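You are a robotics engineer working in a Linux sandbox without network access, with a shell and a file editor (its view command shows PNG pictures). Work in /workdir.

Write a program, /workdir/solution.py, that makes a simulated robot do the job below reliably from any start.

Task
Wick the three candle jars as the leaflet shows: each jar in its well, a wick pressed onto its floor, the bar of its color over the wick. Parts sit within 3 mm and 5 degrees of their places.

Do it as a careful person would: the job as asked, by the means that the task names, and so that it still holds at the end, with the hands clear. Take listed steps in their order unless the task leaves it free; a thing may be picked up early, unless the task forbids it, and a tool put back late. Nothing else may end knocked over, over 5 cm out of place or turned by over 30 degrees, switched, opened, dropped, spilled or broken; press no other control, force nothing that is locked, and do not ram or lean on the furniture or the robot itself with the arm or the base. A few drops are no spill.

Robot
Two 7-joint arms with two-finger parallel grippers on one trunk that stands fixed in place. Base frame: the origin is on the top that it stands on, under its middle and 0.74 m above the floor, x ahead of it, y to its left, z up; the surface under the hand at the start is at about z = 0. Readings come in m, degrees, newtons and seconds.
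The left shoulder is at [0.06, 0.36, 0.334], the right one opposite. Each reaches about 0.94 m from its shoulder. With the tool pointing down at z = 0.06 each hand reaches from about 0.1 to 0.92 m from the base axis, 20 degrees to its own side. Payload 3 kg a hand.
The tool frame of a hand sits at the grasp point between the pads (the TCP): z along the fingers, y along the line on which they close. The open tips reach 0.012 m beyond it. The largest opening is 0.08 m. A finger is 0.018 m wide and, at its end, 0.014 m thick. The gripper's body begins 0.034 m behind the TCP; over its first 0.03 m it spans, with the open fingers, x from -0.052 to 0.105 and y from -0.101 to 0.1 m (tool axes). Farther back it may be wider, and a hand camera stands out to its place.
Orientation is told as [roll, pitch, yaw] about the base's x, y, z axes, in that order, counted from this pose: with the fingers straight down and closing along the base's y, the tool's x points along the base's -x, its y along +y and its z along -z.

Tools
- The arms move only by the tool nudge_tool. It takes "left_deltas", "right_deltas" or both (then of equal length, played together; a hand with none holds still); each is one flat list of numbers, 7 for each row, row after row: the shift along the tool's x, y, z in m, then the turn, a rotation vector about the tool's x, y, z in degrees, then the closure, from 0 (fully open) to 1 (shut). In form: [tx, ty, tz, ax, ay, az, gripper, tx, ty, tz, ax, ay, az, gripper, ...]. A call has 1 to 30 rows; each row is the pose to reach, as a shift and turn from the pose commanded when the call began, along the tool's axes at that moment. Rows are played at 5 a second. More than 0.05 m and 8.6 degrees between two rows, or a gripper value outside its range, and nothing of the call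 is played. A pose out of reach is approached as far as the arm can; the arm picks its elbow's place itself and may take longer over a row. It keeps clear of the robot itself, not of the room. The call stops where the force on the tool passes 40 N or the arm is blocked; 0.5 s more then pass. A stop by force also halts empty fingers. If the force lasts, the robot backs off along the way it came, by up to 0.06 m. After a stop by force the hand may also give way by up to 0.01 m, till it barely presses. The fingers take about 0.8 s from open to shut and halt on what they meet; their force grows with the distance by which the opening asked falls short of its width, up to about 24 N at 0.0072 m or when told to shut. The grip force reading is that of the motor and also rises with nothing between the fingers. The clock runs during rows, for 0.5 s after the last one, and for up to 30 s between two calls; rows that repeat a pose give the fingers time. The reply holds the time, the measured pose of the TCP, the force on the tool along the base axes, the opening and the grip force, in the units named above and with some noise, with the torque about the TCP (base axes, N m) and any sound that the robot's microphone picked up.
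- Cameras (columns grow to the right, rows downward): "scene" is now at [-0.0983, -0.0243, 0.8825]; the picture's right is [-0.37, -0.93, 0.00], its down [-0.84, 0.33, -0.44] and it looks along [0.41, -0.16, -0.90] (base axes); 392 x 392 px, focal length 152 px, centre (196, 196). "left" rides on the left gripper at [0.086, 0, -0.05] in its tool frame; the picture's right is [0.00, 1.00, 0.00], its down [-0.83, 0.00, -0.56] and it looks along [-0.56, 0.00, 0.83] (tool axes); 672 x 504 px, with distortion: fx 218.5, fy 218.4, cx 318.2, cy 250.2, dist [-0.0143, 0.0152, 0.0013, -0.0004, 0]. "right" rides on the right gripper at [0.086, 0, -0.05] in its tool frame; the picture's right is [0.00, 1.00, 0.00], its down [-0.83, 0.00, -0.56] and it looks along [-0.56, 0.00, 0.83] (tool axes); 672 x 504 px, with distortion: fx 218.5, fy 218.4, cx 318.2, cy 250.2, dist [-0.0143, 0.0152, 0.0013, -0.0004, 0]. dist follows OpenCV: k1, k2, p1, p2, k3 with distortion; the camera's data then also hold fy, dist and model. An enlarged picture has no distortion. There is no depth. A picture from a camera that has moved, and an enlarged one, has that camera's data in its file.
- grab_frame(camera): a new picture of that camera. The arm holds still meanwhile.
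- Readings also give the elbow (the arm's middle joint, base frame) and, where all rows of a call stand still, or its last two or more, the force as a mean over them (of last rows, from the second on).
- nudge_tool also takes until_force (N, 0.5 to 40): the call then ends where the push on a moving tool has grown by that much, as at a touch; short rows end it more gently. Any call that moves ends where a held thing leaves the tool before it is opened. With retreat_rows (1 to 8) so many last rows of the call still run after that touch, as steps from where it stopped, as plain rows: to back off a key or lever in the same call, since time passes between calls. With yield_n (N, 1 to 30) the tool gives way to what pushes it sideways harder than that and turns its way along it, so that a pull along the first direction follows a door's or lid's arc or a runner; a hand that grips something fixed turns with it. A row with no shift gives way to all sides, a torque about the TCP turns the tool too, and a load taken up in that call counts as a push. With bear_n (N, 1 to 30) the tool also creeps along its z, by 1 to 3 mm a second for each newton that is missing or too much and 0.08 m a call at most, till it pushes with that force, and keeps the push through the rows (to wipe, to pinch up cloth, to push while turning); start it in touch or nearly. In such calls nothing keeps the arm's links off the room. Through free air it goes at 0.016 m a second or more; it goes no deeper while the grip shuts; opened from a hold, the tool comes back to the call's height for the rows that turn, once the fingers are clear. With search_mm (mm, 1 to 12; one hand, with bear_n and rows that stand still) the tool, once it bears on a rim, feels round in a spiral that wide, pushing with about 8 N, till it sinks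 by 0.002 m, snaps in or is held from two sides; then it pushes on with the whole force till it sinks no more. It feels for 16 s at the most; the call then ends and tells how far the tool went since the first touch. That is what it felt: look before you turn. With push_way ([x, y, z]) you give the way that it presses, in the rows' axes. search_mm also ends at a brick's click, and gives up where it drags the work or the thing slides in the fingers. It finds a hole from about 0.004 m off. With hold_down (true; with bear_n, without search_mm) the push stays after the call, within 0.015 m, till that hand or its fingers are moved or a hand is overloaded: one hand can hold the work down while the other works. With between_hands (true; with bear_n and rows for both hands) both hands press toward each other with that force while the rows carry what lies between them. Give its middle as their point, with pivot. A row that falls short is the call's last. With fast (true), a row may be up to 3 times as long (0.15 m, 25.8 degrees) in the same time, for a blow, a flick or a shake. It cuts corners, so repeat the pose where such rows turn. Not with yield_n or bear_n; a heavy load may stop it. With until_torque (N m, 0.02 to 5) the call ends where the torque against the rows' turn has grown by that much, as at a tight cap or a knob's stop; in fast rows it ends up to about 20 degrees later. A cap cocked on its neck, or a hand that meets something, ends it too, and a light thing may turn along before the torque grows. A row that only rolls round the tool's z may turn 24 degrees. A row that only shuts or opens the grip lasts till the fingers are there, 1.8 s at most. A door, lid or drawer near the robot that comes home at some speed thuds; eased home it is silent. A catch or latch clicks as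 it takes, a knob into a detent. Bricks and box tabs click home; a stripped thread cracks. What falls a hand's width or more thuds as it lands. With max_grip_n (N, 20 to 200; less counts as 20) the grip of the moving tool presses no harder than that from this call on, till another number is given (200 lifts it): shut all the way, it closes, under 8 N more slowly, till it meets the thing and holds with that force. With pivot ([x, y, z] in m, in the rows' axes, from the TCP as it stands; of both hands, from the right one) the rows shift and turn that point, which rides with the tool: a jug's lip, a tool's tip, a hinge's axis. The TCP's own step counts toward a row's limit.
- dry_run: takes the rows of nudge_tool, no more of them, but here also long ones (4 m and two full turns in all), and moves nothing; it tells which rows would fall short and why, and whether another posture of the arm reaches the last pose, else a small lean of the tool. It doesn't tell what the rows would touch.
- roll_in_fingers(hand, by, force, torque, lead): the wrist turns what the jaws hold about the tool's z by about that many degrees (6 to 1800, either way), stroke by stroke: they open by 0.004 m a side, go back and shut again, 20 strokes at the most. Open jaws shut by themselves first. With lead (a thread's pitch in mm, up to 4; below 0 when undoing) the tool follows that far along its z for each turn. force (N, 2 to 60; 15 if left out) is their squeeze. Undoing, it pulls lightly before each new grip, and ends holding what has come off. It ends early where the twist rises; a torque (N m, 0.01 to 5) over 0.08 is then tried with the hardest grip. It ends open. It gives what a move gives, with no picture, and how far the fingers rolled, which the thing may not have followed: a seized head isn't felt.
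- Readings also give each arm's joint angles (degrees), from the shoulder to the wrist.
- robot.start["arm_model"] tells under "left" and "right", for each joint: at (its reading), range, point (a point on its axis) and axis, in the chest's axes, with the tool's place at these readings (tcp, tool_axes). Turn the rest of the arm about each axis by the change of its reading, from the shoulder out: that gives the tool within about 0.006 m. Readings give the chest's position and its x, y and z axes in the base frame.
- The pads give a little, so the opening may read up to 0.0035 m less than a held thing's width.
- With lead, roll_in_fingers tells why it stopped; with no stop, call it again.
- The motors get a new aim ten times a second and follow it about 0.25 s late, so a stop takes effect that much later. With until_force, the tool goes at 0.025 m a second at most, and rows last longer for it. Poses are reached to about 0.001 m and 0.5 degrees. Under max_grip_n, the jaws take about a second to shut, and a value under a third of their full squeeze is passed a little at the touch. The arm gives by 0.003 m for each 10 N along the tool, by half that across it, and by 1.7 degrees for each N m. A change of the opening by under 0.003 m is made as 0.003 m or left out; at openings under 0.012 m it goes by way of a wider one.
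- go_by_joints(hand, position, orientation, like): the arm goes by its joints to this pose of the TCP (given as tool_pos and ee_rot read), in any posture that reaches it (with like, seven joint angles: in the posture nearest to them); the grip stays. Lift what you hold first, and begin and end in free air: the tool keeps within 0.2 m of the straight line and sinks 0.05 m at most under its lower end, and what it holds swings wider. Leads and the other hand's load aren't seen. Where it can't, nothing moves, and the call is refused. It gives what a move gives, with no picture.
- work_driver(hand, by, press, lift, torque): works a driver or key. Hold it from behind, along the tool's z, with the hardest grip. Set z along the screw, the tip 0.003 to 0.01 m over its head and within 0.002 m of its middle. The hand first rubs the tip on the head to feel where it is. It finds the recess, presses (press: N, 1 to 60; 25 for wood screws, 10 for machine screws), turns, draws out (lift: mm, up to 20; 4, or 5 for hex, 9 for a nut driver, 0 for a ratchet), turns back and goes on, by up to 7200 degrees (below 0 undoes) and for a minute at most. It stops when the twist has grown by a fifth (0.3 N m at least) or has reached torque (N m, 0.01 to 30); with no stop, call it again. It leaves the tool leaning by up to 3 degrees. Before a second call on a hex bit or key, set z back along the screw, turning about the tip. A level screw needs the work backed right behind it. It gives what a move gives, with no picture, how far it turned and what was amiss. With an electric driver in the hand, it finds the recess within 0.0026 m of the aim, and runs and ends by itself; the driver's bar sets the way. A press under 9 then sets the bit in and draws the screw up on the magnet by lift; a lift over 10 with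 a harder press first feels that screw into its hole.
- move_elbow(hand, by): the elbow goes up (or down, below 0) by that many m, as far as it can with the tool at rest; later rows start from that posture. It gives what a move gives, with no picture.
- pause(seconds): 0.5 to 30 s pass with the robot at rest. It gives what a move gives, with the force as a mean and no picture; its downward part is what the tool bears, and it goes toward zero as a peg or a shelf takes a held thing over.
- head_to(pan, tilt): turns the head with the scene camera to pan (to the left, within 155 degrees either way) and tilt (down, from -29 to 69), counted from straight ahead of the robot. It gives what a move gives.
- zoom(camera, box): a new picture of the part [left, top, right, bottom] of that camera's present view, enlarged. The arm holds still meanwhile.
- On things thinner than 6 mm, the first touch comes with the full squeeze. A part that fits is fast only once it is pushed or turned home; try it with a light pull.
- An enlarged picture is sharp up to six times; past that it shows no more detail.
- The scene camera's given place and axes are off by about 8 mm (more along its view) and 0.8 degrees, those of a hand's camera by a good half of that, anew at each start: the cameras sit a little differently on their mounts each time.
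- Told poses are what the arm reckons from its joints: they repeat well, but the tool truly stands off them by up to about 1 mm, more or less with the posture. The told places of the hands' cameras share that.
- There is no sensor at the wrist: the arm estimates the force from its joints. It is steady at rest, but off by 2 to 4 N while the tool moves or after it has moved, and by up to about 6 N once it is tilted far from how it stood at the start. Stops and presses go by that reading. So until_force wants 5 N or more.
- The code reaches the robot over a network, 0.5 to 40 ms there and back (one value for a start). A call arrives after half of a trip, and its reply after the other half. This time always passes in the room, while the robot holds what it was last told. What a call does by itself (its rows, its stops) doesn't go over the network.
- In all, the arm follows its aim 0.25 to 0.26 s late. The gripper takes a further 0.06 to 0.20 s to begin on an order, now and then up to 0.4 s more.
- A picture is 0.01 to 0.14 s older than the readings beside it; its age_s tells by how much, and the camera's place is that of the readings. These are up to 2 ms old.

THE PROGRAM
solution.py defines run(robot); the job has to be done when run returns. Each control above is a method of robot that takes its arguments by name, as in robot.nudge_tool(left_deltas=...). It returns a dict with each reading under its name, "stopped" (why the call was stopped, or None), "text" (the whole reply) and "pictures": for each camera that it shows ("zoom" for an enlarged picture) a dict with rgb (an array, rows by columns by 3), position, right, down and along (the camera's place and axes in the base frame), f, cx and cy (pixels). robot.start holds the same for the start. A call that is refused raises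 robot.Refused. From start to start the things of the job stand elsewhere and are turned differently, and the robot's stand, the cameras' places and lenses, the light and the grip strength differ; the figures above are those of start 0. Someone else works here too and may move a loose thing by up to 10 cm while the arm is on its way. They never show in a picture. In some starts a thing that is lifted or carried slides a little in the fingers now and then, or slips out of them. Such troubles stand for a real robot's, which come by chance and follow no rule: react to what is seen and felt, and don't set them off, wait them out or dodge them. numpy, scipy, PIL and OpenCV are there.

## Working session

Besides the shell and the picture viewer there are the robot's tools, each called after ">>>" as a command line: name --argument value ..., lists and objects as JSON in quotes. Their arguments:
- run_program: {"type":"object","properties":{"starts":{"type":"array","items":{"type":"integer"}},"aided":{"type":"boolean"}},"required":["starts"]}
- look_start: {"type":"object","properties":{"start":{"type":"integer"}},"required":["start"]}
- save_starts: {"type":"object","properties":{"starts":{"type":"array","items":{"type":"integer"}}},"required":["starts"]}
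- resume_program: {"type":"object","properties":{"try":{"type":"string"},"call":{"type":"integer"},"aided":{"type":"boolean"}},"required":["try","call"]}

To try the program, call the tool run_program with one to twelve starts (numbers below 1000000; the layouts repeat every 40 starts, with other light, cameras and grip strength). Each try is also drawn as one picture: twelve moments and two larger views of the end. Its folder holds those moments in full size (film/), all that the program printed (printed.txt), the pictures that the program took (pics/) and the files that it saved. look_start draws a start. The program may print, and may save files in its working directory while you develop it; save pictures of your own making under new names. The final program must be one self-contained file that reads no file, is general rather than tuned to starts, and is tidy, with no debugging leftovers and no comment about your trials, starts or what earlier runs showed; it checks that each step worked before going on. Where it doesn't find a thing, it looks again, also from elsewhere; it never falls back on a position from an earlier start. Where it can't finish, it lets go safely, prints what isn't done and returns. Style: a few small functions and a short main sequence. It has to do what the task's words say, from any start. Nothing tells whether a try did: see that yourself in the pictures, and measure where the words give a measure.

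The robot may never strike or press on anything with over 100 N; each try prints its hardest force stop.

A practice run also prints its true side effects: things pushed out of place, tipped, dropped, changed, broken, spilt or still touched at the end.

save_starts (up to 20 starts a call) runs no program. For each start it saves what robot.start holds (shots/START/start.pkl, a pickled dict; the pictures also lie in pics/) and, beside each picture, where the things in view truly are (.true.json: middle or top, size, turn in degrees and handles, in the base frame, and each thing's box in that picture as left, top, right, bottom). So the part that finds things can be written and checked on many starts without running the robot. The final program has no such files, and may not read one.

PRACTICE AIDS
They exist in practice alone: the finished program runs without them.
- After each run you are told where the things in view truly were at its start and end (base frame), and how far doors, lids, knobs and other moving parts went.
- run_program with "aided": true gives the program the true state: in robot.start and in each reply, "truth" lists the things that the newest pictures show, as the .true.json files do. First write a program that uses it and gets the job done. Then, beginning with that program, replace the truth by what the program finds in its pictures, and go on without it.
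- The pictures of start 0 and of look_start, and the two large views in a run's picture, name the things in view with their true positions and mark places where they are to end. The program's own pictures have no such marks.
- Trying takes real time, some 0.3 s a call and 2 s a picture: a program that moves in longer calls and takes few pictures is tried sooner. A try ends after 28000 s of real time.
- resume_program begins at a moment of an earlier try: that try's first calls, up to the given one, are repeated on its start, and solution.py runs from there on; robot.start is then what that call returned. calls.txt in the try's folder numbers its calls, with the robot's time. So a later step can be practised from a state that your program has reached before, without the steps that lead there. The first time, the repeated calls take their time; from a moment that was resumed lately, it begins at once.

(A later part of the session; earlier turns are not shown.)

```bash
cd /workdir; cat src/d_task.py | tail -n +331; cat src/z_dev.py
```

```text
        return holding_at(bench, raised(goal, height))

    arm, part = bench.arm, bench.held
    close = 0.01 if part.kind == "wick" else part.entry + 0.004
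    for _ in range(4):
        check_hold(bench, grasp)
        arm.go(hand(part.entry + 0.008))
        arm.go(hand(close), 0.01, until_force=6)
        check_hold(bench, grasp)
        arm.settle(hand(close))
        if arm.go(hand(0.004), 0.004, until_force=7):
            arm.go(hand(-0.005), 0.0015, until_force=6)
            if arm.stopped and (part.kind != "wick" or press(arm)):
                return
        arm.go(hand(part.entry + 0.012))
    raise Trouble(f"the {part.name} does not go home")


def press(arm):
    """Press a wick that touches the floor, until its tab is heard to take."""
    for force in (10, 15, 22):
        if "snap" not in arm.text:
            arm.go(raised(arm.pose, -0.008), 0.0015, until_force=force)
    return "snap" in arm.text


def let_go(bench, rise):
    arm = bench.arm
    if bench.held:
        bench.held.pose = pose_of(arm.at @ bench.hold) * [1, 1, 1, 1, 0]
        arm.fingers(arm.width + 0.013)
    bench.held = None
    arm.go(raised(arm.pose, rise), 0.015)


def is_home(bench, part):
    """Whether a close picture shows the part within its tolerance."""
    home = bench.home(part)
    picture = bench.arm.look(part.shape.box(home, 0.01))
    part.pose, score = picture.fit(part.detail, home, part.reach(0.002, 3), 0.0003)
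    return score > 0.55 and apart(part.pose, home) < 0.003 and abs(part.pose[3] - home[3]) < 5


def set_part(bench, part):
    """Take a part, seat it in the tray and see that it is there."""
    grasp, home = part.grasps[0], bench.home(part)
    take(bench, part, grasp, home)
    seat(bench, grasp, carry(bench, grasp, home, part.entry + 0.016))
    let_go(bench, part.entry + 0.012 if part.kind == "bar" else 0.05)
    part.done = is_home(bench, part)
    if not part.done:
        raise Trouble(f"the {part.name} is not in its place")


def free_spots(bench, bar):
    """Poses on the open table where the fingers can get at the bar's ends, nearest first."""
    arm, later, ends = bench.arm, bench.filled(), bar.grasps[0]
    spots = arm.unpolar(grid(np.arange(0.3, 0.56, 0.035), np.arange(-30, 90, 6) * -arm.sign, [0], [-45, 0, 45], [0]))
    room = clearance(apply(frame(spots), box_faces(*bar.shape.corners[[0, -1]].T)), bench.obstacles([bar]))
    for spot in sorted(spots[room > 0.035], key=lambda spot: apart(spot, bar.pose)):
        if later.merit(ends.poses(spot), ends.opening, [bar]).max() > 0.011:
            yield spot


def lay_out(bench, bar):
    """Take a hemmed-in bar any way that there is room for, and lay it down in the open."""
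    for grasp in sorted(bar.grasps[1:], key=lambda grasp: -grips(bench, bar, grasp)[1] / (1 + len(grasp.turns) / 50)):
        with contextlib.suppress(NoRoom):
            take(bench, bar, grasp)
            break
    else:
        raise NoRoom(f"there is no room to take the {bar.name}")
    for spot in itertools.islice(free_spots(bench, bar), 40):
        with contextlib.suppress(NoRoom):
            goal = carry(bench, grasp, spot, 0.03)
            bench.arm.go(holding_at(bench, raised(goal, -0.005)), 0.003, until_force=6)
            return let_go(bench, 0.06)
    raise Trouble(f"there is no room to lay the {bar.name} down")


def recover(bench):
    """After a mishap: set down what is still held, and get the hand clear."""
    if bench.held and bench.arm.width > 0.0015:
        bench.arm.go(raised(bench.arm.pose, -0.2), 0.004, until_force=6)
    let_go(bench, 0.06)


def free_hemmed_bars(bench):
    """Lay out the bars that could hardly be taken once the tray is filled."""
    for bar in bench.bars:
        now, later = (max(grips(state, bar, grasp)[1] for grasp in bar.grasps) for state in (bench, bench.filled()))
        if later < 0.007 and now > later + 0.001:
            try:
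                lay_out(bench, bar)
            except Trouble:
                recover(bench)


def set_all(bench, parts):
    """Bring each of these parts to its place, with fresh tries after a mishap."""
    def ease(part):
        return min(grips(bench, part, part.grasps[0], bench.home(part))[1], 0.007)

    for _ in range(len(parts) + 6):
        waiting = [part for part in parts if not part.done]
        if not waiting:
            return
        part = max(waiting, key=ease) if parts is bench.jars else waiting[0]
        try:
            try:
                set_part(bench, part)
            except NoRoom:
                if part.kind != "bar" or bench.held:
                    raise
                lay_out(bench, part)
        except Trouble as trouble:
            print(f"Trying again: {trouble}.")
            recover(bench)
            find(bench, [part])
    if not all(part.done for part in parts):
        raise Trouble("too many mishaps")


def run(robot):
    bench = Bench(robot)
    try:
        choose_arm(bench)
        learn_table(bench)
        free_hemmed_bars(bench)
        for parts in (bench.jars, bench.wicks, bench.bars):
            set_all(bench, parts)
        bench.overlook(bench.tray, 0.25)
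        print("All three jars are wicked.")
    except (Trouble, robot.Refused) as trouble:
        print(f"Stopped: {trouble}. Not done:", ", ".join(part.name for part in bench.parts if not part.done))
        if bench.arm:
            recover(bench)


# ================= DEV ONLY
import time, pickle, traceback
np.set_printoptions(precision=4, suppress=True, linewidth=220)
DEV = dict(n=0, truth=[], t=0, bench=None, pics={})
class Spy:
    def __init__(s, r): s.r = r; s.start = r.start; s.Refused = r.Refused
    def __getattr__(s, k):
        f = getattr(s.r, k)
        def g(**kw):
            d = f(**kw); DEV['n'] += 1
            if 'time_s' in d: DEV['t'] = d['time_s']
            if d.get('truth') and k == 'zoom': DEV['truth'] = d['truth']
            extra = [l for l in d['text'].split('\n') if 'heard' in l]
            if k == 'nudge_tool':
                side = 'left' if 'left_deltas' in kw else 'right'
                if d['stopped'] or extra:
                    log('  nudge', {a: b for a, b in kw.items() if 'deltas' not in a}, d[side + '_tool_pos'], d[side + '_ee_rot'], 'w', d[side + '_grip_width'], 'F', d[side + '_wrist_force'], extra, (d['stopped'] or '')[:110])
            if k == 'dry_run' and 'short' in d['text']: log('  dry', d['text'][:260].replace('\n', ' '))
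            if k == 'zoom':
                b = DEV['bench']
                DEV['pics'][DEV['n']] = dict(truth=d.get('truth'), cor=b.arm.camera.correction if b and b.arm else None, white=b.arm.camera.white if b and b.arm else None, at=b.arm.at if b and b.arm else None, hold=b.hold if b else None, held=b.held.name if b and b.held else None, tray=b.tray if b else None)
            return d
        return g
def log(*a): print(f"[{DEV['n']} {DEV['t']:.0f}s]", *a)
def true_of(th, pose):
    nm = {'jar': th.colour + ' candle jar', 'bar': th.colour + ' centering bar', 'wick': 'wick', 'holder': 'wick holder'}[th.kind]
    c = [t for t in DEV['truth'] if t['name'] == nm]
    if not c or pose is None: return ''
    mid = apply(frame(pose), [[0, 0, th.shape.height / 2]])[0]
    t = min(c, key=lambda t: np.linalg.norm(t['centre'] - mid))
    return f"e{np.round((mid - t['centre']) * 1000, 1)}" + ('' if th.is_round else f"y{wrap(pose[3] - t['yaw'] - 90, 180):.1f}") + (f" TILT {t['tilt']}" if t['tilt'] else '')
def wrapf(name, after, before=None):
    f = globals()[name]
    def g(*a, **k):
        if before: before(*a)
        r = f(*a, **k); after(r, *a); return r
    globals()[name] = g
LAST = {}
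def wrapm(cls, name):
    f = getattr(cls, name)
    def g(*a, **k):
        r = f(*a, **k); LAST[name] = r; return r
    setattr(cls, name, g)
for m in ('fit', 'fit_held', 'search', 'leaflet'): wrapm(Picture, m)
wrapf('choose_arm', lambda r, b: log('tray', LAST['search'], 'leaflet', LAST['leaflet']))
def _cal(r, b):
    c = b.arm.camera.correction; sc = apply(frame(b.tray), SCREWS)
    res = np.array([np.linalg.norm(p.pixels(sc[i], p.told @ c) - q) * np.linalg.norm(p.told[:3, 3] - sc[i]) / p.f * 1000 for p, i, q in b.sightings])
    log('calib', c[:3, 3], Rotation.from_matrix(c[:3, :3]).as_rotvec(degrees=True), 'tray', b.tray, 'leaflet', b.leaflet, 'res mm', np.round(res, 1))
wrapf('calibrate', _cal)
wrapf('orient_tray', lambda r, b: log('tray', b.tray))
wrapf('survey', lambda r, b: log('survey', b.arm.pose[:3], ' | '.join(f"{t.name} {true_of(t, t.pose)}" for t in r)))
wrapf('approach', lambda r, b, p, g, goal: log('grip', p.name, r, 'polar', b.arm.polar(r), 'merit', b.merit(r, g.opening, [p])))
wrapf('take', lambda r, b, p, g, *_: log('taken', p.name, p.pose, 'score %.2f' % LAST['fit'][1], true_of(p, p.pose), 'w', b.arm.width, 'hold', pose_of(b.hold)))
wrapf('check_hold', lambda r, b, g: log('hold slide', LAST['fit_held'][0], 'score %.2f' % LAST['fit_held'][1], true_of(b.held, pose_of(b.arm.at @ b.hold)), 'at', b.arm.pose))
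wrapf('seat', lambda r, b, g, goal: log('seated, off mm', np.round((pose_of(b.arm.at @ b.hold) - goal)[:3] * 1000, 1)))
wrapf('is_home', lambda r, b, p: log('HOME' if r else 'NOT HOME', p.name, 'off mm', np.round((p.pose - b.home(p))[:4] * [1000, 1000, 1000, 1], 1), 'score %.2f' % LAST['fit'][1], true_of(p, p.pose)))
wrapf('lay_out', lambda r, b, p: log('made room', p.pose))
_B = Bench.__init__
def _init(s, r): _B(s, r); DEV['bench'] = s
Bench.__init__ = _init
_run = run
def run(robot):
    t = time.time()
    try: _run(Spy(robot))
    finally:
        pickle.dump(DEV['pics'], open('pics.pkl', 'wb')); log('end real %.0f s, cpu %.0f s' % (time.time() - t, time.process_time()))
```

>>> run_program --starts '[7,2]' --aided true

```text
start 7: the program ran to its end; ended at 178 s after 164 calls; force stops 0; side effects: none; picture: runs/013_start7/film.png
truly, at the start (base frame, m): orange candle jar middle [0.248, -0.099, 0.023], turned -118.0 degrees; orange centering bar middle [0.48, -0.232, 0.008], turned -112.0 degrees; green candle jar middle [0.158, 0.034, 0.029], turned -87.0 degrees; green centering bar middle [0.378, -0.555, 0.008], turned 167.0 degrees; blue candle jar middle [0.025, -0.166, 0.035], turned -77.0 degrees; blue centering bar middle [0.358, -0.157, 0.008], turned 88.0 degrees; wick middle [0.537, -0.446, 0.052], turned -18.0 degrees; wick middle [0.589, -0.463, 0.052], turned -18.0 degrees; wick middle [0.642, -0.48, 0.052], turned -18.0 degrees; leaflet middle [0.493, 0.038, 0.133], turned -31.0 degrees; wick holder middle [0.589, -0.463, 0.007], turned -18.0 degrees
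truly, at the end (base frame, m): orange candle jar middle [0.239, -0.221, 0.033], turned -133.0 degrees; orange centering bar middle [0.48, -0.232, 0.008], turned -112.0 degrees; green candle jar middle [0.302, -0.284, 0.039], turned -147.0 degrees; green centering bar middle [0.378, -0.555, 0.008], turned 167.0 degrees; blue candle jar middle [0.371, -0.354, 0.045], turned -95.0 degrees; blue centering bar middle [0.358, -0.157, 0.008], turned 88.0 degrees; wick middle [0.537, -0.446, 0.052], turned -18.0 degrees; wick middle [0.589, -0.463, 0.052], turned -18.0 degrees; wick middle [0.642, -0.48, 0.052], turned -18.0 degrees
grees about the base axes)
[148 159s]   dry right hand would fall short: row 24, 25, 26, 27, 28, 29, 30 (row 24: the arm would meet the other arm; short by 0.01 m and 2.0 degrees; another posture of the arm reaches the last pose)
[149 159s]   dry right hand would fall short: row 24, 25, 26, 27, 28, 29, 30 (row 24: the arm would meet the other arm; short by 0.027 m and 5.0 degrees; another posture of the arm reaches the last pose)
[150 159s]   dry right hand would fall short: row 23, 24, 25, 26, 27, 28, 29, 30 (row 23: the arm would meet the other arm; short by 0.036 m and 7.0 degrees; another posture of the arm reaches the last pose)
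[151 159s]   dry right hand would fall short: row 24, 25, 26, 27, 28, 29, 30 (row 24: the arm would meet the other arm; short by 0.018 m and 3.0 degrees; another posture of the arm reaches the last pose)
[152 159s]   dry right hand would fall short: row 24, 25, 26, 27, 28, 29, 30 (row 24: the arm would meet the other arm; short by 0.018 m and 3.0 degrees; another posture of the arm reaches the last pose)
[153 159s]   dry right hand would fall short: row 22, 23, 24, 25, 26, 27, 28 (row 22: the arm would meet the other arm; short by 0.019 m and 3.0 degrees; no clear posture reaches the last pose from here; it does with the tool turned by [-4.0, -12.0, 7.0] degrees about the base
[154 159s]   dry right hand would fall short: row 23, 24, 25, 26, 27, 28, 29 (row 23: the arm would meet the other arm; short by 0.019 m and 3.0 degrees; no clear posture reaches the last pose from here; it does with the tool turned by [-4.0, -12.0, 7.0] degrees about the base
[155 159s]   dry right hand would fall short: row 24, 25, 26, 27, 28, 29, 30 (row 24: the arm would meet the other arm; short by 0.019 m and 3.0 degrees; no clear posture reaches the last pose from here; it does with the tool turned by [-4.0, -12.0, 7.0] degrees about the base
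[156 159s]   dry right hand would fall short: row 24, 25, 26, 27, 28, 29, 30 (row 24: the arm would meet the other arm; short by 0.018 m and 3.0 degrees; no clear posture reaches the last pose from here; it does with the tool turned by [-4.0, -12.0, 7.0] degrees about the base
[160 171s] survey [0.3072 0.083  0.2914] orange bar e[-2.2  2.8 -0.5]y-2.2 | blue bar e[-0.4  0.9 -0.5]y-1.0
[163 176s] survey [ 0.0907 -0.1156  0.2214] blue bar e[-2.3  1.6 -0.5]y1.2
Stopped: not found: blue jar. Not done: blue jar, orange wick, green wick, blue wick, orange bar, green bar, blue bar
[164 178s] end real 404 s, cpu 29 s

start 2: the program ran to its end; ended at 280 s after 242 calls; force stops 0; side effects: none; picture: runs/013_start2/film.png
truly, at the start (base frame, m): orange candle jar middle [0.166, -0.118, 0.023], turned -31.0 degrees; orange centering bar middle [0.751, -0.443, 0.008], turned -138.0 degrees; green candle jar middle [0.203, 0.1, 0.029], turned -136.0 degrees; green centering bar middle [0.487, -0.605, 0.008], turned 105.0 degrees; blue candle jar middle [0.365, -0.192, 0.035], turned 114.0 degrees; blue centering bar middle [0.442, -0.241, 0.008], turned -39.0 degrees; wick middle [0.536, -0.358, 0.052], turned -15.0 degrees; wick middle [0.589, -0.372, 0.052], turned -15.0 degrees; wick middle [0.642, -0.387, 0.052], turned -15.0 degrees; leaflet middle [0.536, -0.031, 0.133], turned -52.0 degrees; wick holder middle [0.589, -0.372, 0.007], turned -15.0 degrees
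truly, at the end (base frame, m): orange candle jar middle [0.239, -0.221, 0.033], turned -45.0 degrees; orange centering bar middle [0.239, -0.222, 0.057], turned 135.0 degrees; green candle jar middle [0.303, -0.285, 0.039], turned 163.0 degrees; green centering bar middle [0.302, -0.285, 0.069], turned 135.0 degrees; blue candle jar middle [0.371, -0.354, 0.045], turned 85.0 degrees; blue centering bar middle [0.37, -0.354, 0.081], turned -45.0 degrees; wick middle [0.239, -0.221, 0.063], turned -45.0 degrees; wick middle [0.303, -0.285, 0.063], turned -75.0 degrees; wick middle [0.371, -0.354, 0.063], turned -15.0 degrees; leaflet middle [0.536, -0.031, 0.133], turned -52.0 degrees; wick holder middle [0.589, -0.372, 0.007], turned -15.0 degrees
338 45.2495 30.1003]
[193 224s]   nudge {'until_force': 6} [0.2404, -0.2197, 0.0676] [0.2, 30.1, 45.0] w 0.0579 F [-1.2, 0.5, 1.0] [] stopped in row 6 (right hand): the force on the tool changed by as much as was asked; the commanded pose now l
[193 224s] seated, off mm [ 0.6  0.2 -2.1]
[196 227s] HOME orange bar off mm [-0.3 -0.6  0.  -0.2] score 0.93 e[-1.  -0.  -0.5]y-0.1
[200 232s] survey [ 0.4929 -0.6016  0.0765] green bar e[ 0.2  0.  -0.5]y-0.4
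[200 232s] grip green bar [ 0.4911 -0.604   0.018  14.6094 30.    ] polar [  0.4953 -29.5093   0.018   44.1187  30.    ] merit 0.013732698795201276
[207 240s] taken green bar [ 0.4863 -0.6062  0.     14.7969  0.    ] score 0.96 e[-0.7 -1.2 -0.5]y-0.2 w 0.0639 hold [  0.0058   0.      -0.0178  -0.0027 -30.4   ]
[210 245s] hold slide [ 0.0008  0.0004 -0.002   0.     -1.    ] score 0.91 e[ 0.1  0.2 -2. ]y-0.0 at [ 0.3047 -0.2828  0.1438 44.9498 30.1   ]
[213 247s] hold slide [ 0.     -0.0004 -0.      0.      0.5   ] score 0.91 e[ 0.   0.3 -2.7]y0.0 TILT 1 at [ 0.3045 -0.2833  0.1341 44.9964 31.2002]
[216 253s]   nudge {'until_force': 6} [0.305, -0.2828, 0.0792] [0.2, 31.2, 45.1] w 0.0639 F [-1.5, 0.4, 1.2] [] stopped in row 6 (right hand): the force on the tool changed by as much as was asked; the commanded pose now l
[216 253s] seated, off mm [ 0.6 -0.2 -2.1]
[219 256s] HOME green bar off mm [-0.1 -0.3  0.   0.2] score 0.92 e[-0.1 -0.3 -0.5]y0.3
[222 258s] survey [ 0.4455 -0.2378  0.0783] blue bar e[-0.5  0.4 -0.5]y0.7
[222 258s] grip blue bar [ 0.444  -0.2375  0.018  51.7188 30.    ] polar [ 0.4031 17.7004  0.018  34.0183 30.    ] merit 0.01383983894266223
[228 265s] taken blue bar [ 0.4405 -0.2412  0.     51.5312  0.    ] score 0.96 e[-1.5 -0.2 -0.5]y0.5 w 0.0699 hold [  0.0058   0.      -0.0179  -0.1464 -29.7999]
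[231 268s] hold slide [ 0.0012  0.     -0.002   0.     -1.    ] score 0.93 e[ 0.1 -0.7 -2.7]y0.1 at [ 0.3731 -0.3508  0.1432 45.2514 29.7003]
[234 270s] hold slide [ 0.0004  0.0004 -0.0005  0.      0.    ] score 0.92 e[ 0.  -0.1 -2.7]y0.1 TILT 1 at [ 0.3731 -0.3515  0.1337 45.3021 30.7002]
[237 275s]   nudge {'until_force': 6} [0.3725, -0.3523, 0.0914] [-0.1, 30.7, 45.3] w 0.0699 F [-1.8, 0.9, 0.9] [] stopped in row 7 (right hand): the force on the tool changed by as much as was asked; the commanded pose now l
[237 275s] seated, off mm [-0.2 -0.4 -2.5]
[240 278s] HOME blue bar off mm [-0.5 -1.6  0.   0.1] score 0.96 e[ 0.1 -1.1 -0.5]y0.2
All three jars are wicked.
[242 280s] end real 583 s, cpu 26 s
```

```bash
cd /workdir; cut -c1-330 runs/013_start2/printed.txt
```

```text
[5 6s] tray (array([ 0.3145, -0.2847,  0.    , 44.625 ,  0.    ]), np.float32(0.47735876)) leaflet (array([ 0.4694, -0.0894,  0.    , 37.375 ,  0.    ]), np.float32(0.63249147))
[18 22s] calib [-0.0004  0.0019  0.0053] [ 0.0692  0.2802 -0.2389] tray [ 0.3055 -0.2885  0.     45.0494  0.    ] leaflet [ 0.4604 -0.0932  0.     37.375   0.    ] res mm [0.2 0.2 0.3 0.4 0.2 0.2 0.2 0.1 0.8 0.4 0.3 0.2 0.2 0.1 0.1]
[21 26s] survey [0.1573 0.0016 0.2196] orange jar e[ 0.8  3.3 -0.5] | green jar e[ 0.   0.2 -0.5] | blue jar e[-1.5  1.1 -0.5]
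[24 30s] survey [ 0.4485 -0.2193  0.2203] orange jar e[ 1.9 -0.7 -0.5] | blue jar e[ 0.2  0.2 -0.5] | green bar e[ 0.4  2.4 -0.5]y0.0 | blue bar e[-0.5  3.  -0.5]y0.2
[27 35s] survey [ 0.6436 -0.4638  0.2209] orange wick e[-0.2 -0.1 -0.8] | green wick e[-0.1 -0.5 -0.8] | blue wick e[ 0.3  0.5 -0.8] | orange bar e[-1.2  0.4 -0.5]y-0.8 | green bar e[ 1.1  0.5 -0.5]y-0.3 | blue bar e[ 1.  -1.3 -0.5]y0.6
[33 42s] calib [-0.0005  0.0019  0.0051] [ 0.0573  0.2968 -0.2525] tray [ 0.3055 -0.2885  0.     45.0806  0.    ] leaflet [ 0.4604 -0.0933  0.     37.375   0.    ] res mm [0.2 0.4 0.3 0.3 0.2 0.2 0.2 0.2 0.9 0.4 0.6 0.3 0.1 0.1 0.  0.4 0.4 0.4 0.1 0.2 0.1 0.1]
[36 44s] tray [  0.3055  -0.2885   0.     225.0806   0.    ]
[39 49s] survey [ 0.1682 -0.1187  0.0957] orange jar e[-0.1 -0.7 -0.5]
[39 49s] grip orange jar [ 0.1659 -0.1187  0.036  60.     30.    ] polar [ 0.2635 66.3047  0.036  -6.3047 30.    ] merit 0.013994437291190808
[45 56s] taken orange jar [ 0.1655 -0.1197  0.     60.      0.    ] score 0.94 e[-0.5 -1.7 -0.5] w 0.0447 hold [  0.0179   0.      -0.0315   0.2595 -30.1006]
[48 59s] hold slide [ 0.0018  0.     -0.001   0.     -1.    ] score 0.95 e[-0.  -0.5 -2.6] at [ 0.2381 -0.2212  0.0741 44.5    30.0002]
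[51 61s] hold slide [ 0.0002  0.0004 -0.      0.      0.    ] score 0.95 e[-0.2  0.1 -2.4] TILT 1 at [ 0.2373 -0.2219  0.0633 45.0517 31.1   ]
[57 67s]   nudge {'until_force': 6} [0.2381, -0.2223, 0.0461] [-0.1, 31.0, 45.0] w 0.0447 F [-1.9, 0.7, 0.5] [] stopped in row 5 (right hand): the force on the tool changed by as much as was asked; the commanded pose now l
[57 67s] seated, off mm [ 0.4  0.2 -1.1]
[60 69s] HOME orange jar off mm [-0.3 -1.1  0.   0. ] score 0.91 e[-1.  -0.6 -0.5]
[63 74s] survey [0.204  0.1011 0.1072] green jar e[-0.4 -0.  -0.5]
[63 74s] grip green jar [ 0.2026  0.1     0.048  75.     30.    ] polar [ 0.4816 72.7698  0.048   2.2302 30.    ] merit 0.013999303718875308
[69 81s] taken green jar [ 0.2025  0.099   0.     75.      0.    ] score 0.80 e[-0.5 -1.  -0.5] w 0.0501 hold [  0.0237   0.      -0.0414  -0.0868 -29.7998]
[72 86s] hold slide [ 0.0014  0.     -0.0015  0.     -1.    ] score 0.93 e[-0.7  0.4 -2.3] at [ 0.3025 -0.2848  0.0854 15.1    30.    ]
[75 88s] hold slide [ 0.0002  0.0004 -0.      0.      0.    ] score 0.95 e[-0.6 -0.2 -2.3] TILT 1 at [ 0.3017 -0.2857  0.0754 15.2511 30.7   ]
[78 92s]   nudge {'until_force': 6} [0.3015, -0.2852, 0.0581] [-0.1, 30.6, 15.2] w 0.0501 F [-1.6, 0.0, 0.4] [] stopped in row 6 (right hand): the force on the tool changed by as much as was asked; the commanded pose now l
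[78 92s] seated, off mm [ 0.4  0.4 -1.1]
[81 94s] HOME green jar off mm [-0.8 -0.2  0.   0. ] score 0.95 e[-0.9 -0.2 -0.5]
[84 97s] survey [ 0.3649 -0.1916  0.1196] blue jar e[-0.9 -0.3 -0.5]
[84 97s] grip blue jar [ 0.3641 -0.1923  0.06   30.     30.    ] polar [ 0.3473 28.8855  0.06    1.1145 30.    ] merit 0.013999826094534339
[91 105s] taken blue jar [ 0.3626 -0.1933  0.     30.      0.    ] score 0.79 e[-2.4 -1.3 -0.5] w 0.0567 hold [  0.0298   0.      -0.0519  -0.     -29.8   ]
[94 108s] hold slide [ 0.0024  0.     -0.0015  0.     -0.5   ] score 0.96 e[-0.3  0.6 -1.9] at [ 0.3706 -0.3531  0.098  -0.1505 29.9003]
[97 110s] hold slide [ 0.0004  0.0004 -0.      0.      0.    ] score 0.95 e[-0.1 -0.  -2.3] TILT 1 at [ 0.3686 -0.3534  0.0876 -0.1    30.3   ]
[100 114s]   nudge {'until_force': 6} [0.3678, -0.3539, 0.0701] [0.0, 30.3, 0.4] w 0.0567 F [-1.4, 0.6, 0.1] [] stopped in row 6 (right hand): the force on the tool changed by as much as was asked; the commanded pose now l
[100 114s] seated, off mm [-0.5  0.  -1.3]
[103 116s] HOME blue jar off mm [-1.7 -0.3  0.   0. ] score 0.96 e[-1.   0.2 -0.5]
[106 120s] survey [ 0.5365 -0.3583  0.1472] orange wick e[-0.4  0.1 -0.8] | green wick e[-0.1 -0.4 -0.8] | blue wick e[ 0.2  0.3 -0.8] | orange bar e[-2.5  1.  -0.5]y0.7 | blue bar e[ 0.3 -0.7 -0.5]y1.1
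[106 120s] grip orange wick [ 0.5356 -0.3579  0.088  75.     30.    ] polar [ 0.4756  0.2473  0.088  74.7527 30.    ] merit 0.013259086390844195
[113 127s] taken orange wick [ 0.5356 -0.3577  0.006  75.      0.    ] score 0.84 e[-0.4  0.3 -0.8] w 0.0027 hold [  0.0413   0.      -0.0702   0.     -30.3   ]
[116 131s] hold slide [-0.001  -0.0004  0.001   0.     -0.5   ] score 0.91 e[-0.8 -0.9 -0.5] at [ 0.2387 -0.2218  0.1537 44.8    30.2   ]
[119 134s] hold slide [ 0.      0.0004 -0.0005  0.      0.    ] score 0.94 e[-0.7 -0.8 -0.3] TILT 1 at [ 0.2386 -0.22    0.1084 44.8464 30.8003]
[122 138s]   nudge {'until_force': 6} [0.24, -0.2209, 0.0987] [0.3, 30.8, 45.0] w 0.0027 F [-1.7, 0.8, -0.2] ['heard: snap'] stopped in row 4 (right hand): the force on the tool changed by as much as was asked; the commanded pose now l
[122 138s] seated, off mm [ 0.5 -0.2  0.7]
[125 140s] HOME orange wick off mm [ 0.1 -0.1  0.   0. ] score 0.93 e[-0.7 -0.6 -0.8]
[128 144s] survey [ 0.59   -0.371   0.1474] green wick e[-0.3  0.1 -0.8] | blue wick e[-0.   0.5 -0.8] | orange bar e[-2.3  1.  -0.5]y0.3 | blue bar e[ 0.8 -1.1 -0.5]y0.9
[128 144s] grip green wick [ 0.5887 -0.3719  0.088  75.     30.    ] polar [ 0.5288 -1.2944  0.088  76.2944 30.    ] merit 0.013229908892946823
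[135 152s] taken green wick [ 0.5889 -0.372   0.006  75.      0.    ] score 0.85 e[-0.1 -0.  -0.8] w 0.0027 hold [  0.0404   0.      -0.0712  -0.3468 -29.9006]
[138 156s] hold slide [-0.0006  0.     -0.001   0.      0.    ] score 0.92 e[-0.3  0.1 -2.2] at [ 0.3029 -0.2856  0.1664 15.4    30.2   ]
[141 159s] hold slide [ 0.      0.0004 -0.      0.      0.    ] score 0.94 e[-0.3 -0.1 -2.4] at [ 0.3028 -0.2852  0.1103 15.5    29.8   ]
[144 163s]   nudge {'until_force': 6} [0.3038, -0.2851, 0.1] [0.1, 29.8, 15.5] w 0.0027 F [-1.5, 1.1, 1.1] [] stopped in row 6 (right hand): the force on the tool changed by as much as was asked; the commanded pose now l
[145 164s]   nudge {'until_force': 10} [0.3035, -0.2853, 0.0988] [0.0, 29.8, 15.5] w 0.0027 F [-1.2, 1.2, 1.1] ['heard: snap'] stopped in row 4 (right hand): the force on the tool changed by as much as was asked; the commanded pose now l
[145 164s] seated, off mm [ 0.5 -0.1 -1.1]
[148 167s] HOME green wick off mm [ 0.3 -0.3  0.   0. ] score 0.87 e[-0.8 -0.3 -0.8]
[151 171s] survey [ 0.642  -0.3871  0.1458] blue wick e[-0.1  0.5 -0.8] | green bar e[ 2.   1.8 -0.5]y0.9 | blue bar e[ 1.4 -0.4 -0.5]y1.6
[151 171s] grip blue wick [ 0.6419 -0.3865  0.088   0.     30.    ] polar [ 0.5825 -2.6052  0.088   2.6052 30.    ] merit 0.01399904986297938
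[160 180s] taken blue wick [ 0.6419 -0.3865  0.006   0.      0.    ] score 0.80 e[-0.1  0.5 -0.8] w 0.0027 hold [  0.041    0.      -0.0714   0.0866 -30.0003]
[163 183s] hold slide [-0.0008  0.     -0.      0.     -0.5   ] score 0.90 e[-0.9  0.3 -0.5] at [ 0.3706 -0.3525  0.1785  0.0003 30.1002]
[166 187s] hold slide [ 0.0002  0.     -0.001   0.      0.5   ] score 0.84 e[-0.7 -0.2 -1.7] at [ 0.3724 -0.3532  0.1093 -0.     30.5   ]
[169 191s]   nudge {'until_force': 6} [0.3711, -0.3535, 0.1002] [-0.2, 30.0, -0.1] w 0.0027 F [-1.3, -0.7, 1.4] [] stopped in row 5 (right hand): the force on the tool changed by as much as was asked; the commanded pose now l
[170 192s]   nudge {'until_force': 10} [0.3718, -0.3536, 0.0992] [-0.2, 29.9, -0.1] w 0.0027 F [-1.5, 0.3, 0.7] ['heard: snap'] stopped in row 4 (right hand): the force on the tool changed by as much as was asked; the commanded pose now l
[170 192s] seated, off mm [ 0.5 -0.3 -1.1]
[173 195s] HOME blue wick off mm [ 0.1 -0.3  0.   0. ] score 0.81 e[-0.2  0.2 -0.8]
[177 202s] survey [ 0.7463 -0.4389  0.0775] orange bar e[ 0.2  0.2 -0.5]y-0.4
[177 202s] grip orange bar [  0.7485  -0.4398   0.018  131.5625  30.    ] polar [  0.6931  -6.6103   0.018  138.1728  30.    ] merit 0.011755643915540511
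[183 209s] taken orange bar [  0.7515  -0.4447   0.     131.5625   0.    ] score 0.97 e[ 0.5 -1.7 -0.5]y-0.4 w 0.0579 hold [  0.0059   0.      -0.0182  -0.1191 -30.0001]
[187 216s] hold slide [ 0.0018 -0.0004 -0.002   0.      0.    ] score 0.92 e[-0.  -0.3 -2.3]y0.2 at [ 0.2413 -0.2175  0.1449 45.2495 30.1003]
[190 218s] hold slide [ 0.      0.0004 -0.      0.      0.    ] score 0.93 e[ 0.2 -0.1 -2.4]y0.2 at [ 0.2398 -0.2196  0.1338 45.2495 30.1003]
[193 224s]   nudge {'until_force': 6} [0.2404, -0.2197, 0.0676] [0.2, 30.1, 45.0] w 0.0579 F [-1.2, 0.5, 1.0] [] stopped in row 6 (right hand): the force on the tool changed by as much as was asked; the commanded pose now l
[193 224s] seated, off mm [ 0.6  0.2 -2.1]
[196 227s] HOME orange bar off mm [-0.3 -0.6  0.  -0.2] score 0.93 e[-1.  -0.  -0.5]y-0.1
[200 232s] survey [ 0.4929 -0.6016  0.0765] green bar e[ 0.2  0.  -0.5]y-0.4
[200 232s] grip green bar [ 0.4911 -0.604   0.018  14.6094 30.    ] polar [  0.4953 -29.5093   0.018   44.1187  30.    ] merit 0.013732698795201276
[207 240s] taken green bar [ 0.4863 -0.6062  0.     14.7969  0.    ] score 0.96 e[-0.7 -1.2 -0.5]y-0.2 w 0.0639 hold [  0.0058   0.      -0.0178  -0.0027 -30.4   ]
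[210 245s] hold slide [ 0.0008  0.0004 -0.002   0.     -1.    ] score 0.91 e[ 0.1  0.2 -2. ]y-0.0 at [ 0.3047 -0.2828  0.1438 44.9498 30.1   ]
[213 247s] hold slide [ 0.     -0.0004 -0.      0.      0.5   ] score 0.91 e[ 0.   0.3 -2.7]y0.0 TILT 1 at [ 0.3045 -0.2833  0.1341 44.9964 31.2002]
[216 253s]   nudge {'until_force': 6} [0.305, -0.2828, 0.0792] [0.2, 31.2, 45.1] w 0.0639 F [-1.5, 0.4, 1.2] [] stopped in row 6 (right hand): the force on the tool changed by as much as was asked; the commanded pose now l
[216 253s] seated, off mm [ 0.6 -0.2 -2.1]
[219 256s] HOME green bar off mm [-0.1 -0.3  0.   0.2] score 0.92 e[-0.1 -0.3 -0.5]y0.3
[222 258s] survey [ 0.4455 -0.2378  0.0783] blue bar e[-0.5  0.4 -0.5]y0.7
[222 258s] grip blue bar [ 0.444  -0.2375  0.018  51.7188 30.    ] polar [ 0.4031 17.7004  0.018  34.0183 30.    ] merit 0.01383983894266223
[228 265s] taken blue bar [ 0.4405 -0.2412  0.     51.5312  0.    ] score 0.96 e[-1.5 -0.2 -0.5]y0.5 w 0.0699 hold [  0.0058   0.      -0.0179  -0.1464 -29.7999]
[231 268s] hold slide [ 0.0012  0.     -0.002   0.     -1.    ] score 0.93 e[ 0.1 -0.7 -2.7]y0.1 at [ 0.3731 -0.3508  0.1432 45.2514 29.7003]
[234 270s] hold slide [ 0.0004  0.0004 -0.0005  0.      0.    ] score 0.92 e[ 0.  -0.1 -2.7]y0.1 TILT 1 at [ 0.3731 -0.3515  0.1337 45.3021 30.7002]
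[237 275s]   nudge {'until_force': 6} [0.3725, -0.3523, 0.0914] [-0.1, 30.7, 45.3] w 0.0699 F [-1.8, 0.9, 0.9] [] stopped in row 7 (right hand): the force on the tool changed by as much as was asked; the commanded pose now l
[237 275s] seated, off mm [-0.2 -0.4 -2.5]
[240 278s] HOME blue bar off mm [-0.5 -1.6  0.   0.1] score 0.96 e[ 0.1 -1.1 -0.5]y0.2
All three jars are wicked.
[242 280s] end real 583 s, cpu 26 s
```

```bash
cd /workdir; cut -c1-300 runs/013_start7/printed.txt | awk '/dry/{n++; if(n%6!=1) next} {print}'
```

```text
[5 5s] tray (array([ 0.3263, -0.2959,  0.    , 44.125 ,  0.    ]), np.float32(0.52877724)) leaflet (array([ 0.46  , -0.0519,  0.    , 58.1875,  0.    ]), np.float32(0.65093994))
[18 22s] calib [ 0.0058 -0.0025 -0.0015] [-0.0436  0.0049  0.2618] tray [ 0.3056 -0.2884  0.     45.0588  0.    ] leaflet [ 0.4393 -0.0443  0.     58.1875  0.    ] res mm [0.2 0.2 0.3 0.5 0.2 0.3 0.1 0.2 0.4 0.3 0.3 0.1 0.3]
[21 26s] survey [0.1565 0.0009 0.2199] orange jar e[ 0.4  1.2 -0.5] | blue jar e[ 1.   0.2 -0.5] | orange bar e[-2.4  2.4 -0.5]y-1.0 | blue bar e[-1.3  0.8 -0.5]y-1.0
[24 30s] survey [ 0.4484 -0.2188  0.2201] orange jar e[ 0.9 -0.3 -0.5] | green jar e[ 1.2 -1.5 -0.5] | orange bar e[-0.9  1.9 -0.5]y0.5 | green bar e[ 1.4  3.1 -0.5]y1.2 | blue bar e[ 1.3 -0.2 -0.5]y-0.5
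[27 35s] survey [ 0.645  -0.4629  0.2199] orange wick e[-0.3 -0.4 -0.8] | green wick e[ 0.2 -0.3 -0.8] | blue wick e[-0.  -0.  -0.8] | orange bar e[ 0.9 -0.8 -0.5]y-1.1 | green bar e[ 0.3  0.9 -0.5]y-0.3
[33 41s] calib [ 0.0053 -0.0029 -0.0015] [-0.1245  0.0844  0.3169] tray [ 0.3057 -0.2883  0.     45.0477  0.    ] leaflet [ 0.4394 -0.0443  0.     58.1875  0.    ] res mm [0.1 0.3 0.4 0.7 0.2 0.4 0.1 0.3 0.3 0.4 0.4 0.4 0.4 0.2 0.8 0.5 0.4 0.3 0.1 0.3]
[36 44s] tray [  0.3057  -0.2883   0.     225.0477   0.    ]
[39 48s] survey [ 0.2488 -0.0993  0.0955] orange jar e[ 0.5 -0.2 -0.5] | blue bar e[-0.8  0.3 -0.5]y-0.5
[39 48s] grip orange jar [ 0.2485 -0.0992  0.036  60.     30.    ] polar [ 0.3218 54.1358  0.036   5.8642 30.    ] merit 0.013995187238657525
[45 55s] taken orange jar [ 0.2469 -0.101   0.     60.      0.    ] score 0.91 e[-1.1 -2.  -0.5] w 0.0446 hold [  0.018    0.      -0.0313  -0.     -30.3   ]
[48 58s] hold slide [ 0.002  0.    -0.001  0.    -0.5  ] score 0.95 e[ 0.3  0.2 -1.4] at [ 0.2392 -0.2208  0.0742 44.9506 30.4   ]
[51 60s] hold slide [ 0.0002  0.     -0.      0.      0.    ] score 0.95 e[-0.1 -0.6 -1.3] TILT 1 at [ 0.2377 -0.2227  0.0633 45.0514 30.9   ]
[54 64s]   nudge {'until_force': 6} [0.2378, -0.2218, 0.046] [-0.1, 30.9, 45.0] w 0.0446 F [1.2, -0.3, 1.0] [] stopped in row 5 (right hand): the force on the tool changed by as much as was asked; the commanded pose now l
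[54 64s] seated, off mm [ 0.5  0.5 -1.1]
[57 66s] HOME orange jar off mm [0.2 0.3 0.  0. ] score 0.93 e[-0.4  0.1 -0.5]
[60 70s] survey [0.1597 0.0333 0.1079] green jar e[ 0.3 -0.8 -0.5] | blue bar e[-2.8  0.9 -0.5]y-2.9
[60 70s] grip green jar [ 0.1583  0.0332  0.048  75.     30.    ] polar [ 0.4053 75.9571  0.048  -0.9571 30.    ] merit 0.013999871766206576
[66 77s] taken green jar [ 0.1578  0.0331  0.     75.      0.    ] score 0.83 e[-0.2 -0.9 -0.5] w 0.0506 hold [  0.0243   0.      -0.0414  -0.1732 -29.9992]
[69 82s] hold slide [ 0.001   0.0008 -0.001   0.     -0.5   ] score 0.91 e[ 0.2  0.4 -1.6] at [ 0.3023 -0.2846  0.0859 15.4498 29.9   ]
[72 83s] hold slide [ 0.     -0.0008 -0.0005  0.      0.    ] score 0.94 e[-0.6 -0.1 -2.1] TILT 1 at [ 0.3015 -0.2854  0.0749 15.4491 30.6   ]
[75 88s]   nudge {'until_force': 6} [0.3012, -0.2846, 0.058] [0.1, 30.5, 15.5] w 0.0506 F [0.6, 0.8, 0.8] [] stopped in row 6 (right hand): the force on the tool changed by as much as was asked; the commanded pose now l
[75 88s] seated, off mm [-0.   0.5 -1.5]
[78 90s] HOME green jar off mm [-0.6  0.8  0.   0. ] score 0.94 e[-0.5 -0.  -0.5]
[81 95s] survey [ 0.0271 -0.1649  0.1191] blue jar e[-0.5 -0.2 -0.5]
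[81 95s] grip blue jar [ 0.0245 -0.1662  0.06   15.     48.    ] polar [  0.1971 100.3789   0.06   -85.3789  48.    ] merit 0.010385861759245395
[87 103s] taken blue jar [ 0.024  -0.1663  0.     15.      0.    ] score 0.98 e[-1.  -0.3 -0.5] w 0.0569 hold [  0.0447   0.      -0.0402   0.2011 -47.9   ]
[91 109s] hold slide [-0.0024  0.0004 -0.0005  0.      2.5   ] score 0.97 e[-1.9  0.8 -0.9] at [ 0.3709 -0.3526  0.0972 -0.1    47.9   ]
[94 110s] hold slide [-0.0004  0.     -0.      0.      0.    ] score 0.96 e[-2.4 -0.4 -1.6] TILT 2 at [ 0.3708 -0.3536  0.0865 -0.0853 45.7004]
[96 113s]   nudge {'until_force': 7} [0.3699, -0.3538, 0.081] [0.3, 45.3, 0.1] w 0.0569 F [0.1, 0.7, 3.1] [] stopped in row 3 (right hand): the force on the tool changed by as much as was asked; the commanded pose now l
[98 114s] hold slide [ 0.     -0.0004 -0.      0.      0.5   ] score 0.97 e[-1.8 -0.1 -1.7] TILT 3 at [ 0.3709 -0.3532  0.0944 -0.0422 45.3002]
[101 115s] hold slide [-0.0004  0.     -0.      0.      0.    ] score 0.97 e[-1.9 -0.5 -1.5] TILT 3 at [ 0.371  -0.3533  0.0866 -0.0588 44.9002]
[103 118s]   nudge {'until_force': 7} [0.3705, -0.3534, 0.0817] [-0.2, 44.9, -0.2] w 0.0569 F [-0.4, 0.2, 2.0] [] stopped in row 4 (right hand): the force on the tool changed by as much as was asked; the commanded pose now l
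[105 118s] hold slide [ 0.      0.0004 -0.      0.      0.    ] score 0.96 e[-2.2  0.3 -0.9] TILT 3 at [ 0.3707 -0.3529  0.0942 -0.5588 44.9002]
[108 120s] hold slide [ 0.  0. -0.  0.  0.] score 0.97 e[-1.7 -0.1 -1. ] TILT 3 at [ 0.3713 -0.3533  0.0861 -0.0586 45.0002]
[112 124s]   nudge {'until_force': 7} [0.3702, -0.3535, 0.0815] [-0.2, 44.9, -0.2] w 0.0569 F [-1.0, 0.0, 1.9] [] stopped in row 4 (right hand): the force on the tool changed by as much as was asked; the commanded pose now l
[114 125s] hold slide [ 0.  0. -0.  0.  0.] score 0.97 e[-1.9 -0.2 -0.8] TILT 3 at [ 0.371  -0.3544  0.0943 -0.6591 44.8002]
[117 127s] hold slide [ 0.0004  0.     -0.      0.      0.    ] score 0.96 e[-2.3 -0.2 -1.7] TILT 3 at [ 0.3712 -0.3534  0.0864 -0.0588 44.9002]
[119 129s]   nudge {'until_force': 7} [0.3693, -0.3533, 0.0806] [-0.2, 44.9, -0.2] w 0.0569 F [-0.1, -0.9, 1.1] [] stopped in row 3 (right hand): the force on the tool changed by as much as was asked; the commanded pose now l
Trying again: the blue jar does not go home.
[121 131s]   nudge {'until_force': 6} [0.3711, -0.354, 0.0821] [-0.2, 44.8, -0.7] w 0.0569 F [0.8, 1.0, 3.1] [] stopped in row 5 (right hand): the force on the tool changed by as much as was asked; the commanded pose now l
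[126 136s] survey [ 0.4851 -0.3512  0.2204] orange bar e[ 1.1 -0.1 -0.5]y-0.1 | green bar e[ 0.7  2.4 -0.5]y-0.6 | blue bar e[ 1.  -1.  -0.5]y-0.5
[129 141s] survey [0.1564 0.0002 0.2197] orange bar e[-3.2  2.4 -0.5]y-1.5 | blue bar e[-1.5  0.5 -0.5]y-1.0
[132 146s] survey [ 0.4485 -0.2184  0.2199] orange bar e[-0.7  1.5 -0.5]y0.6 | green bar e[ 1.1  3.4 -0.5]y0.9 | blue bar e[ 1.3 -0.4 -0.5]y-0.4
[135 150s] survey [ 0.6447 -0.4622  0.2198] orange wick e[-0.3 -0.5 -0.8] | green wick e[ 0.3 -0.5 -0.8] | blue wick e[-0.2 -0.2 -0.8] | orange bar e[ 1.  -0.6 -0.5]y-0.6 | green bar e[ 0.7  1.2 -0.5]y0.0
[138 154s] survey [ 0.3616 -0.6129  0.2206] orange bar e[-0.5 -1.3 -0.5]y1.2 | green bar e[-0.4  0.6 -0.5]y-0.6 | blue bar e[ 0.3 -2.1 -0.5]y0.6
[141 159s] survey [ 0.7248 -0.3246  0.2194] orange bar e[ 2.3  0.2 -0.5]y0.0 | green bar e[ 2.2  3.3 -0.5]y-1.5
[142 159s]   dry right hand would fall short: row 25, 26, 27, 28, 29 (row 25: the arm would meet the other arm; short by 0.025 m and 4.0 degrees; another posture of the arm reaches the last pose)
[148 159s]   dry right hand would fall short: row 24, 25, 26, 27, 28, 29, 30 (row 24: the arm would meet the other arm; short by 0.01 m and 2.0 degrees; another posture of the arm reaches the last pose)
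[154 159s]   dry right hand would fall short: row 23, 24, 25, 26, 27, 28, 29 (row 23: the arm would meet the other arm; short by 0.019 m and 3.0 degrees; no clear posture reaches the last pose from here; it does with the tool turned by [-4.0, -12.0, 7.0] degrees about the base
[160 171s] survey [0.3072 0.083  0.2914] orange bar e[-2.2  2.8 -0.5]y-2.2 | blue bar e[-0.4  0.9 -0.5]y-1.0
[163 176s] survey [ 0.0907 -0.1156  0.2214] blue bar e[-2.3  1.6 -0.5]y1.2
Stopped: not found: blue jar. Not done: blue jar, orange wick, green wick, blue wick, orange bar, green bar, blue bar
[164 178s] end real 404 s, cpu 29 s
```

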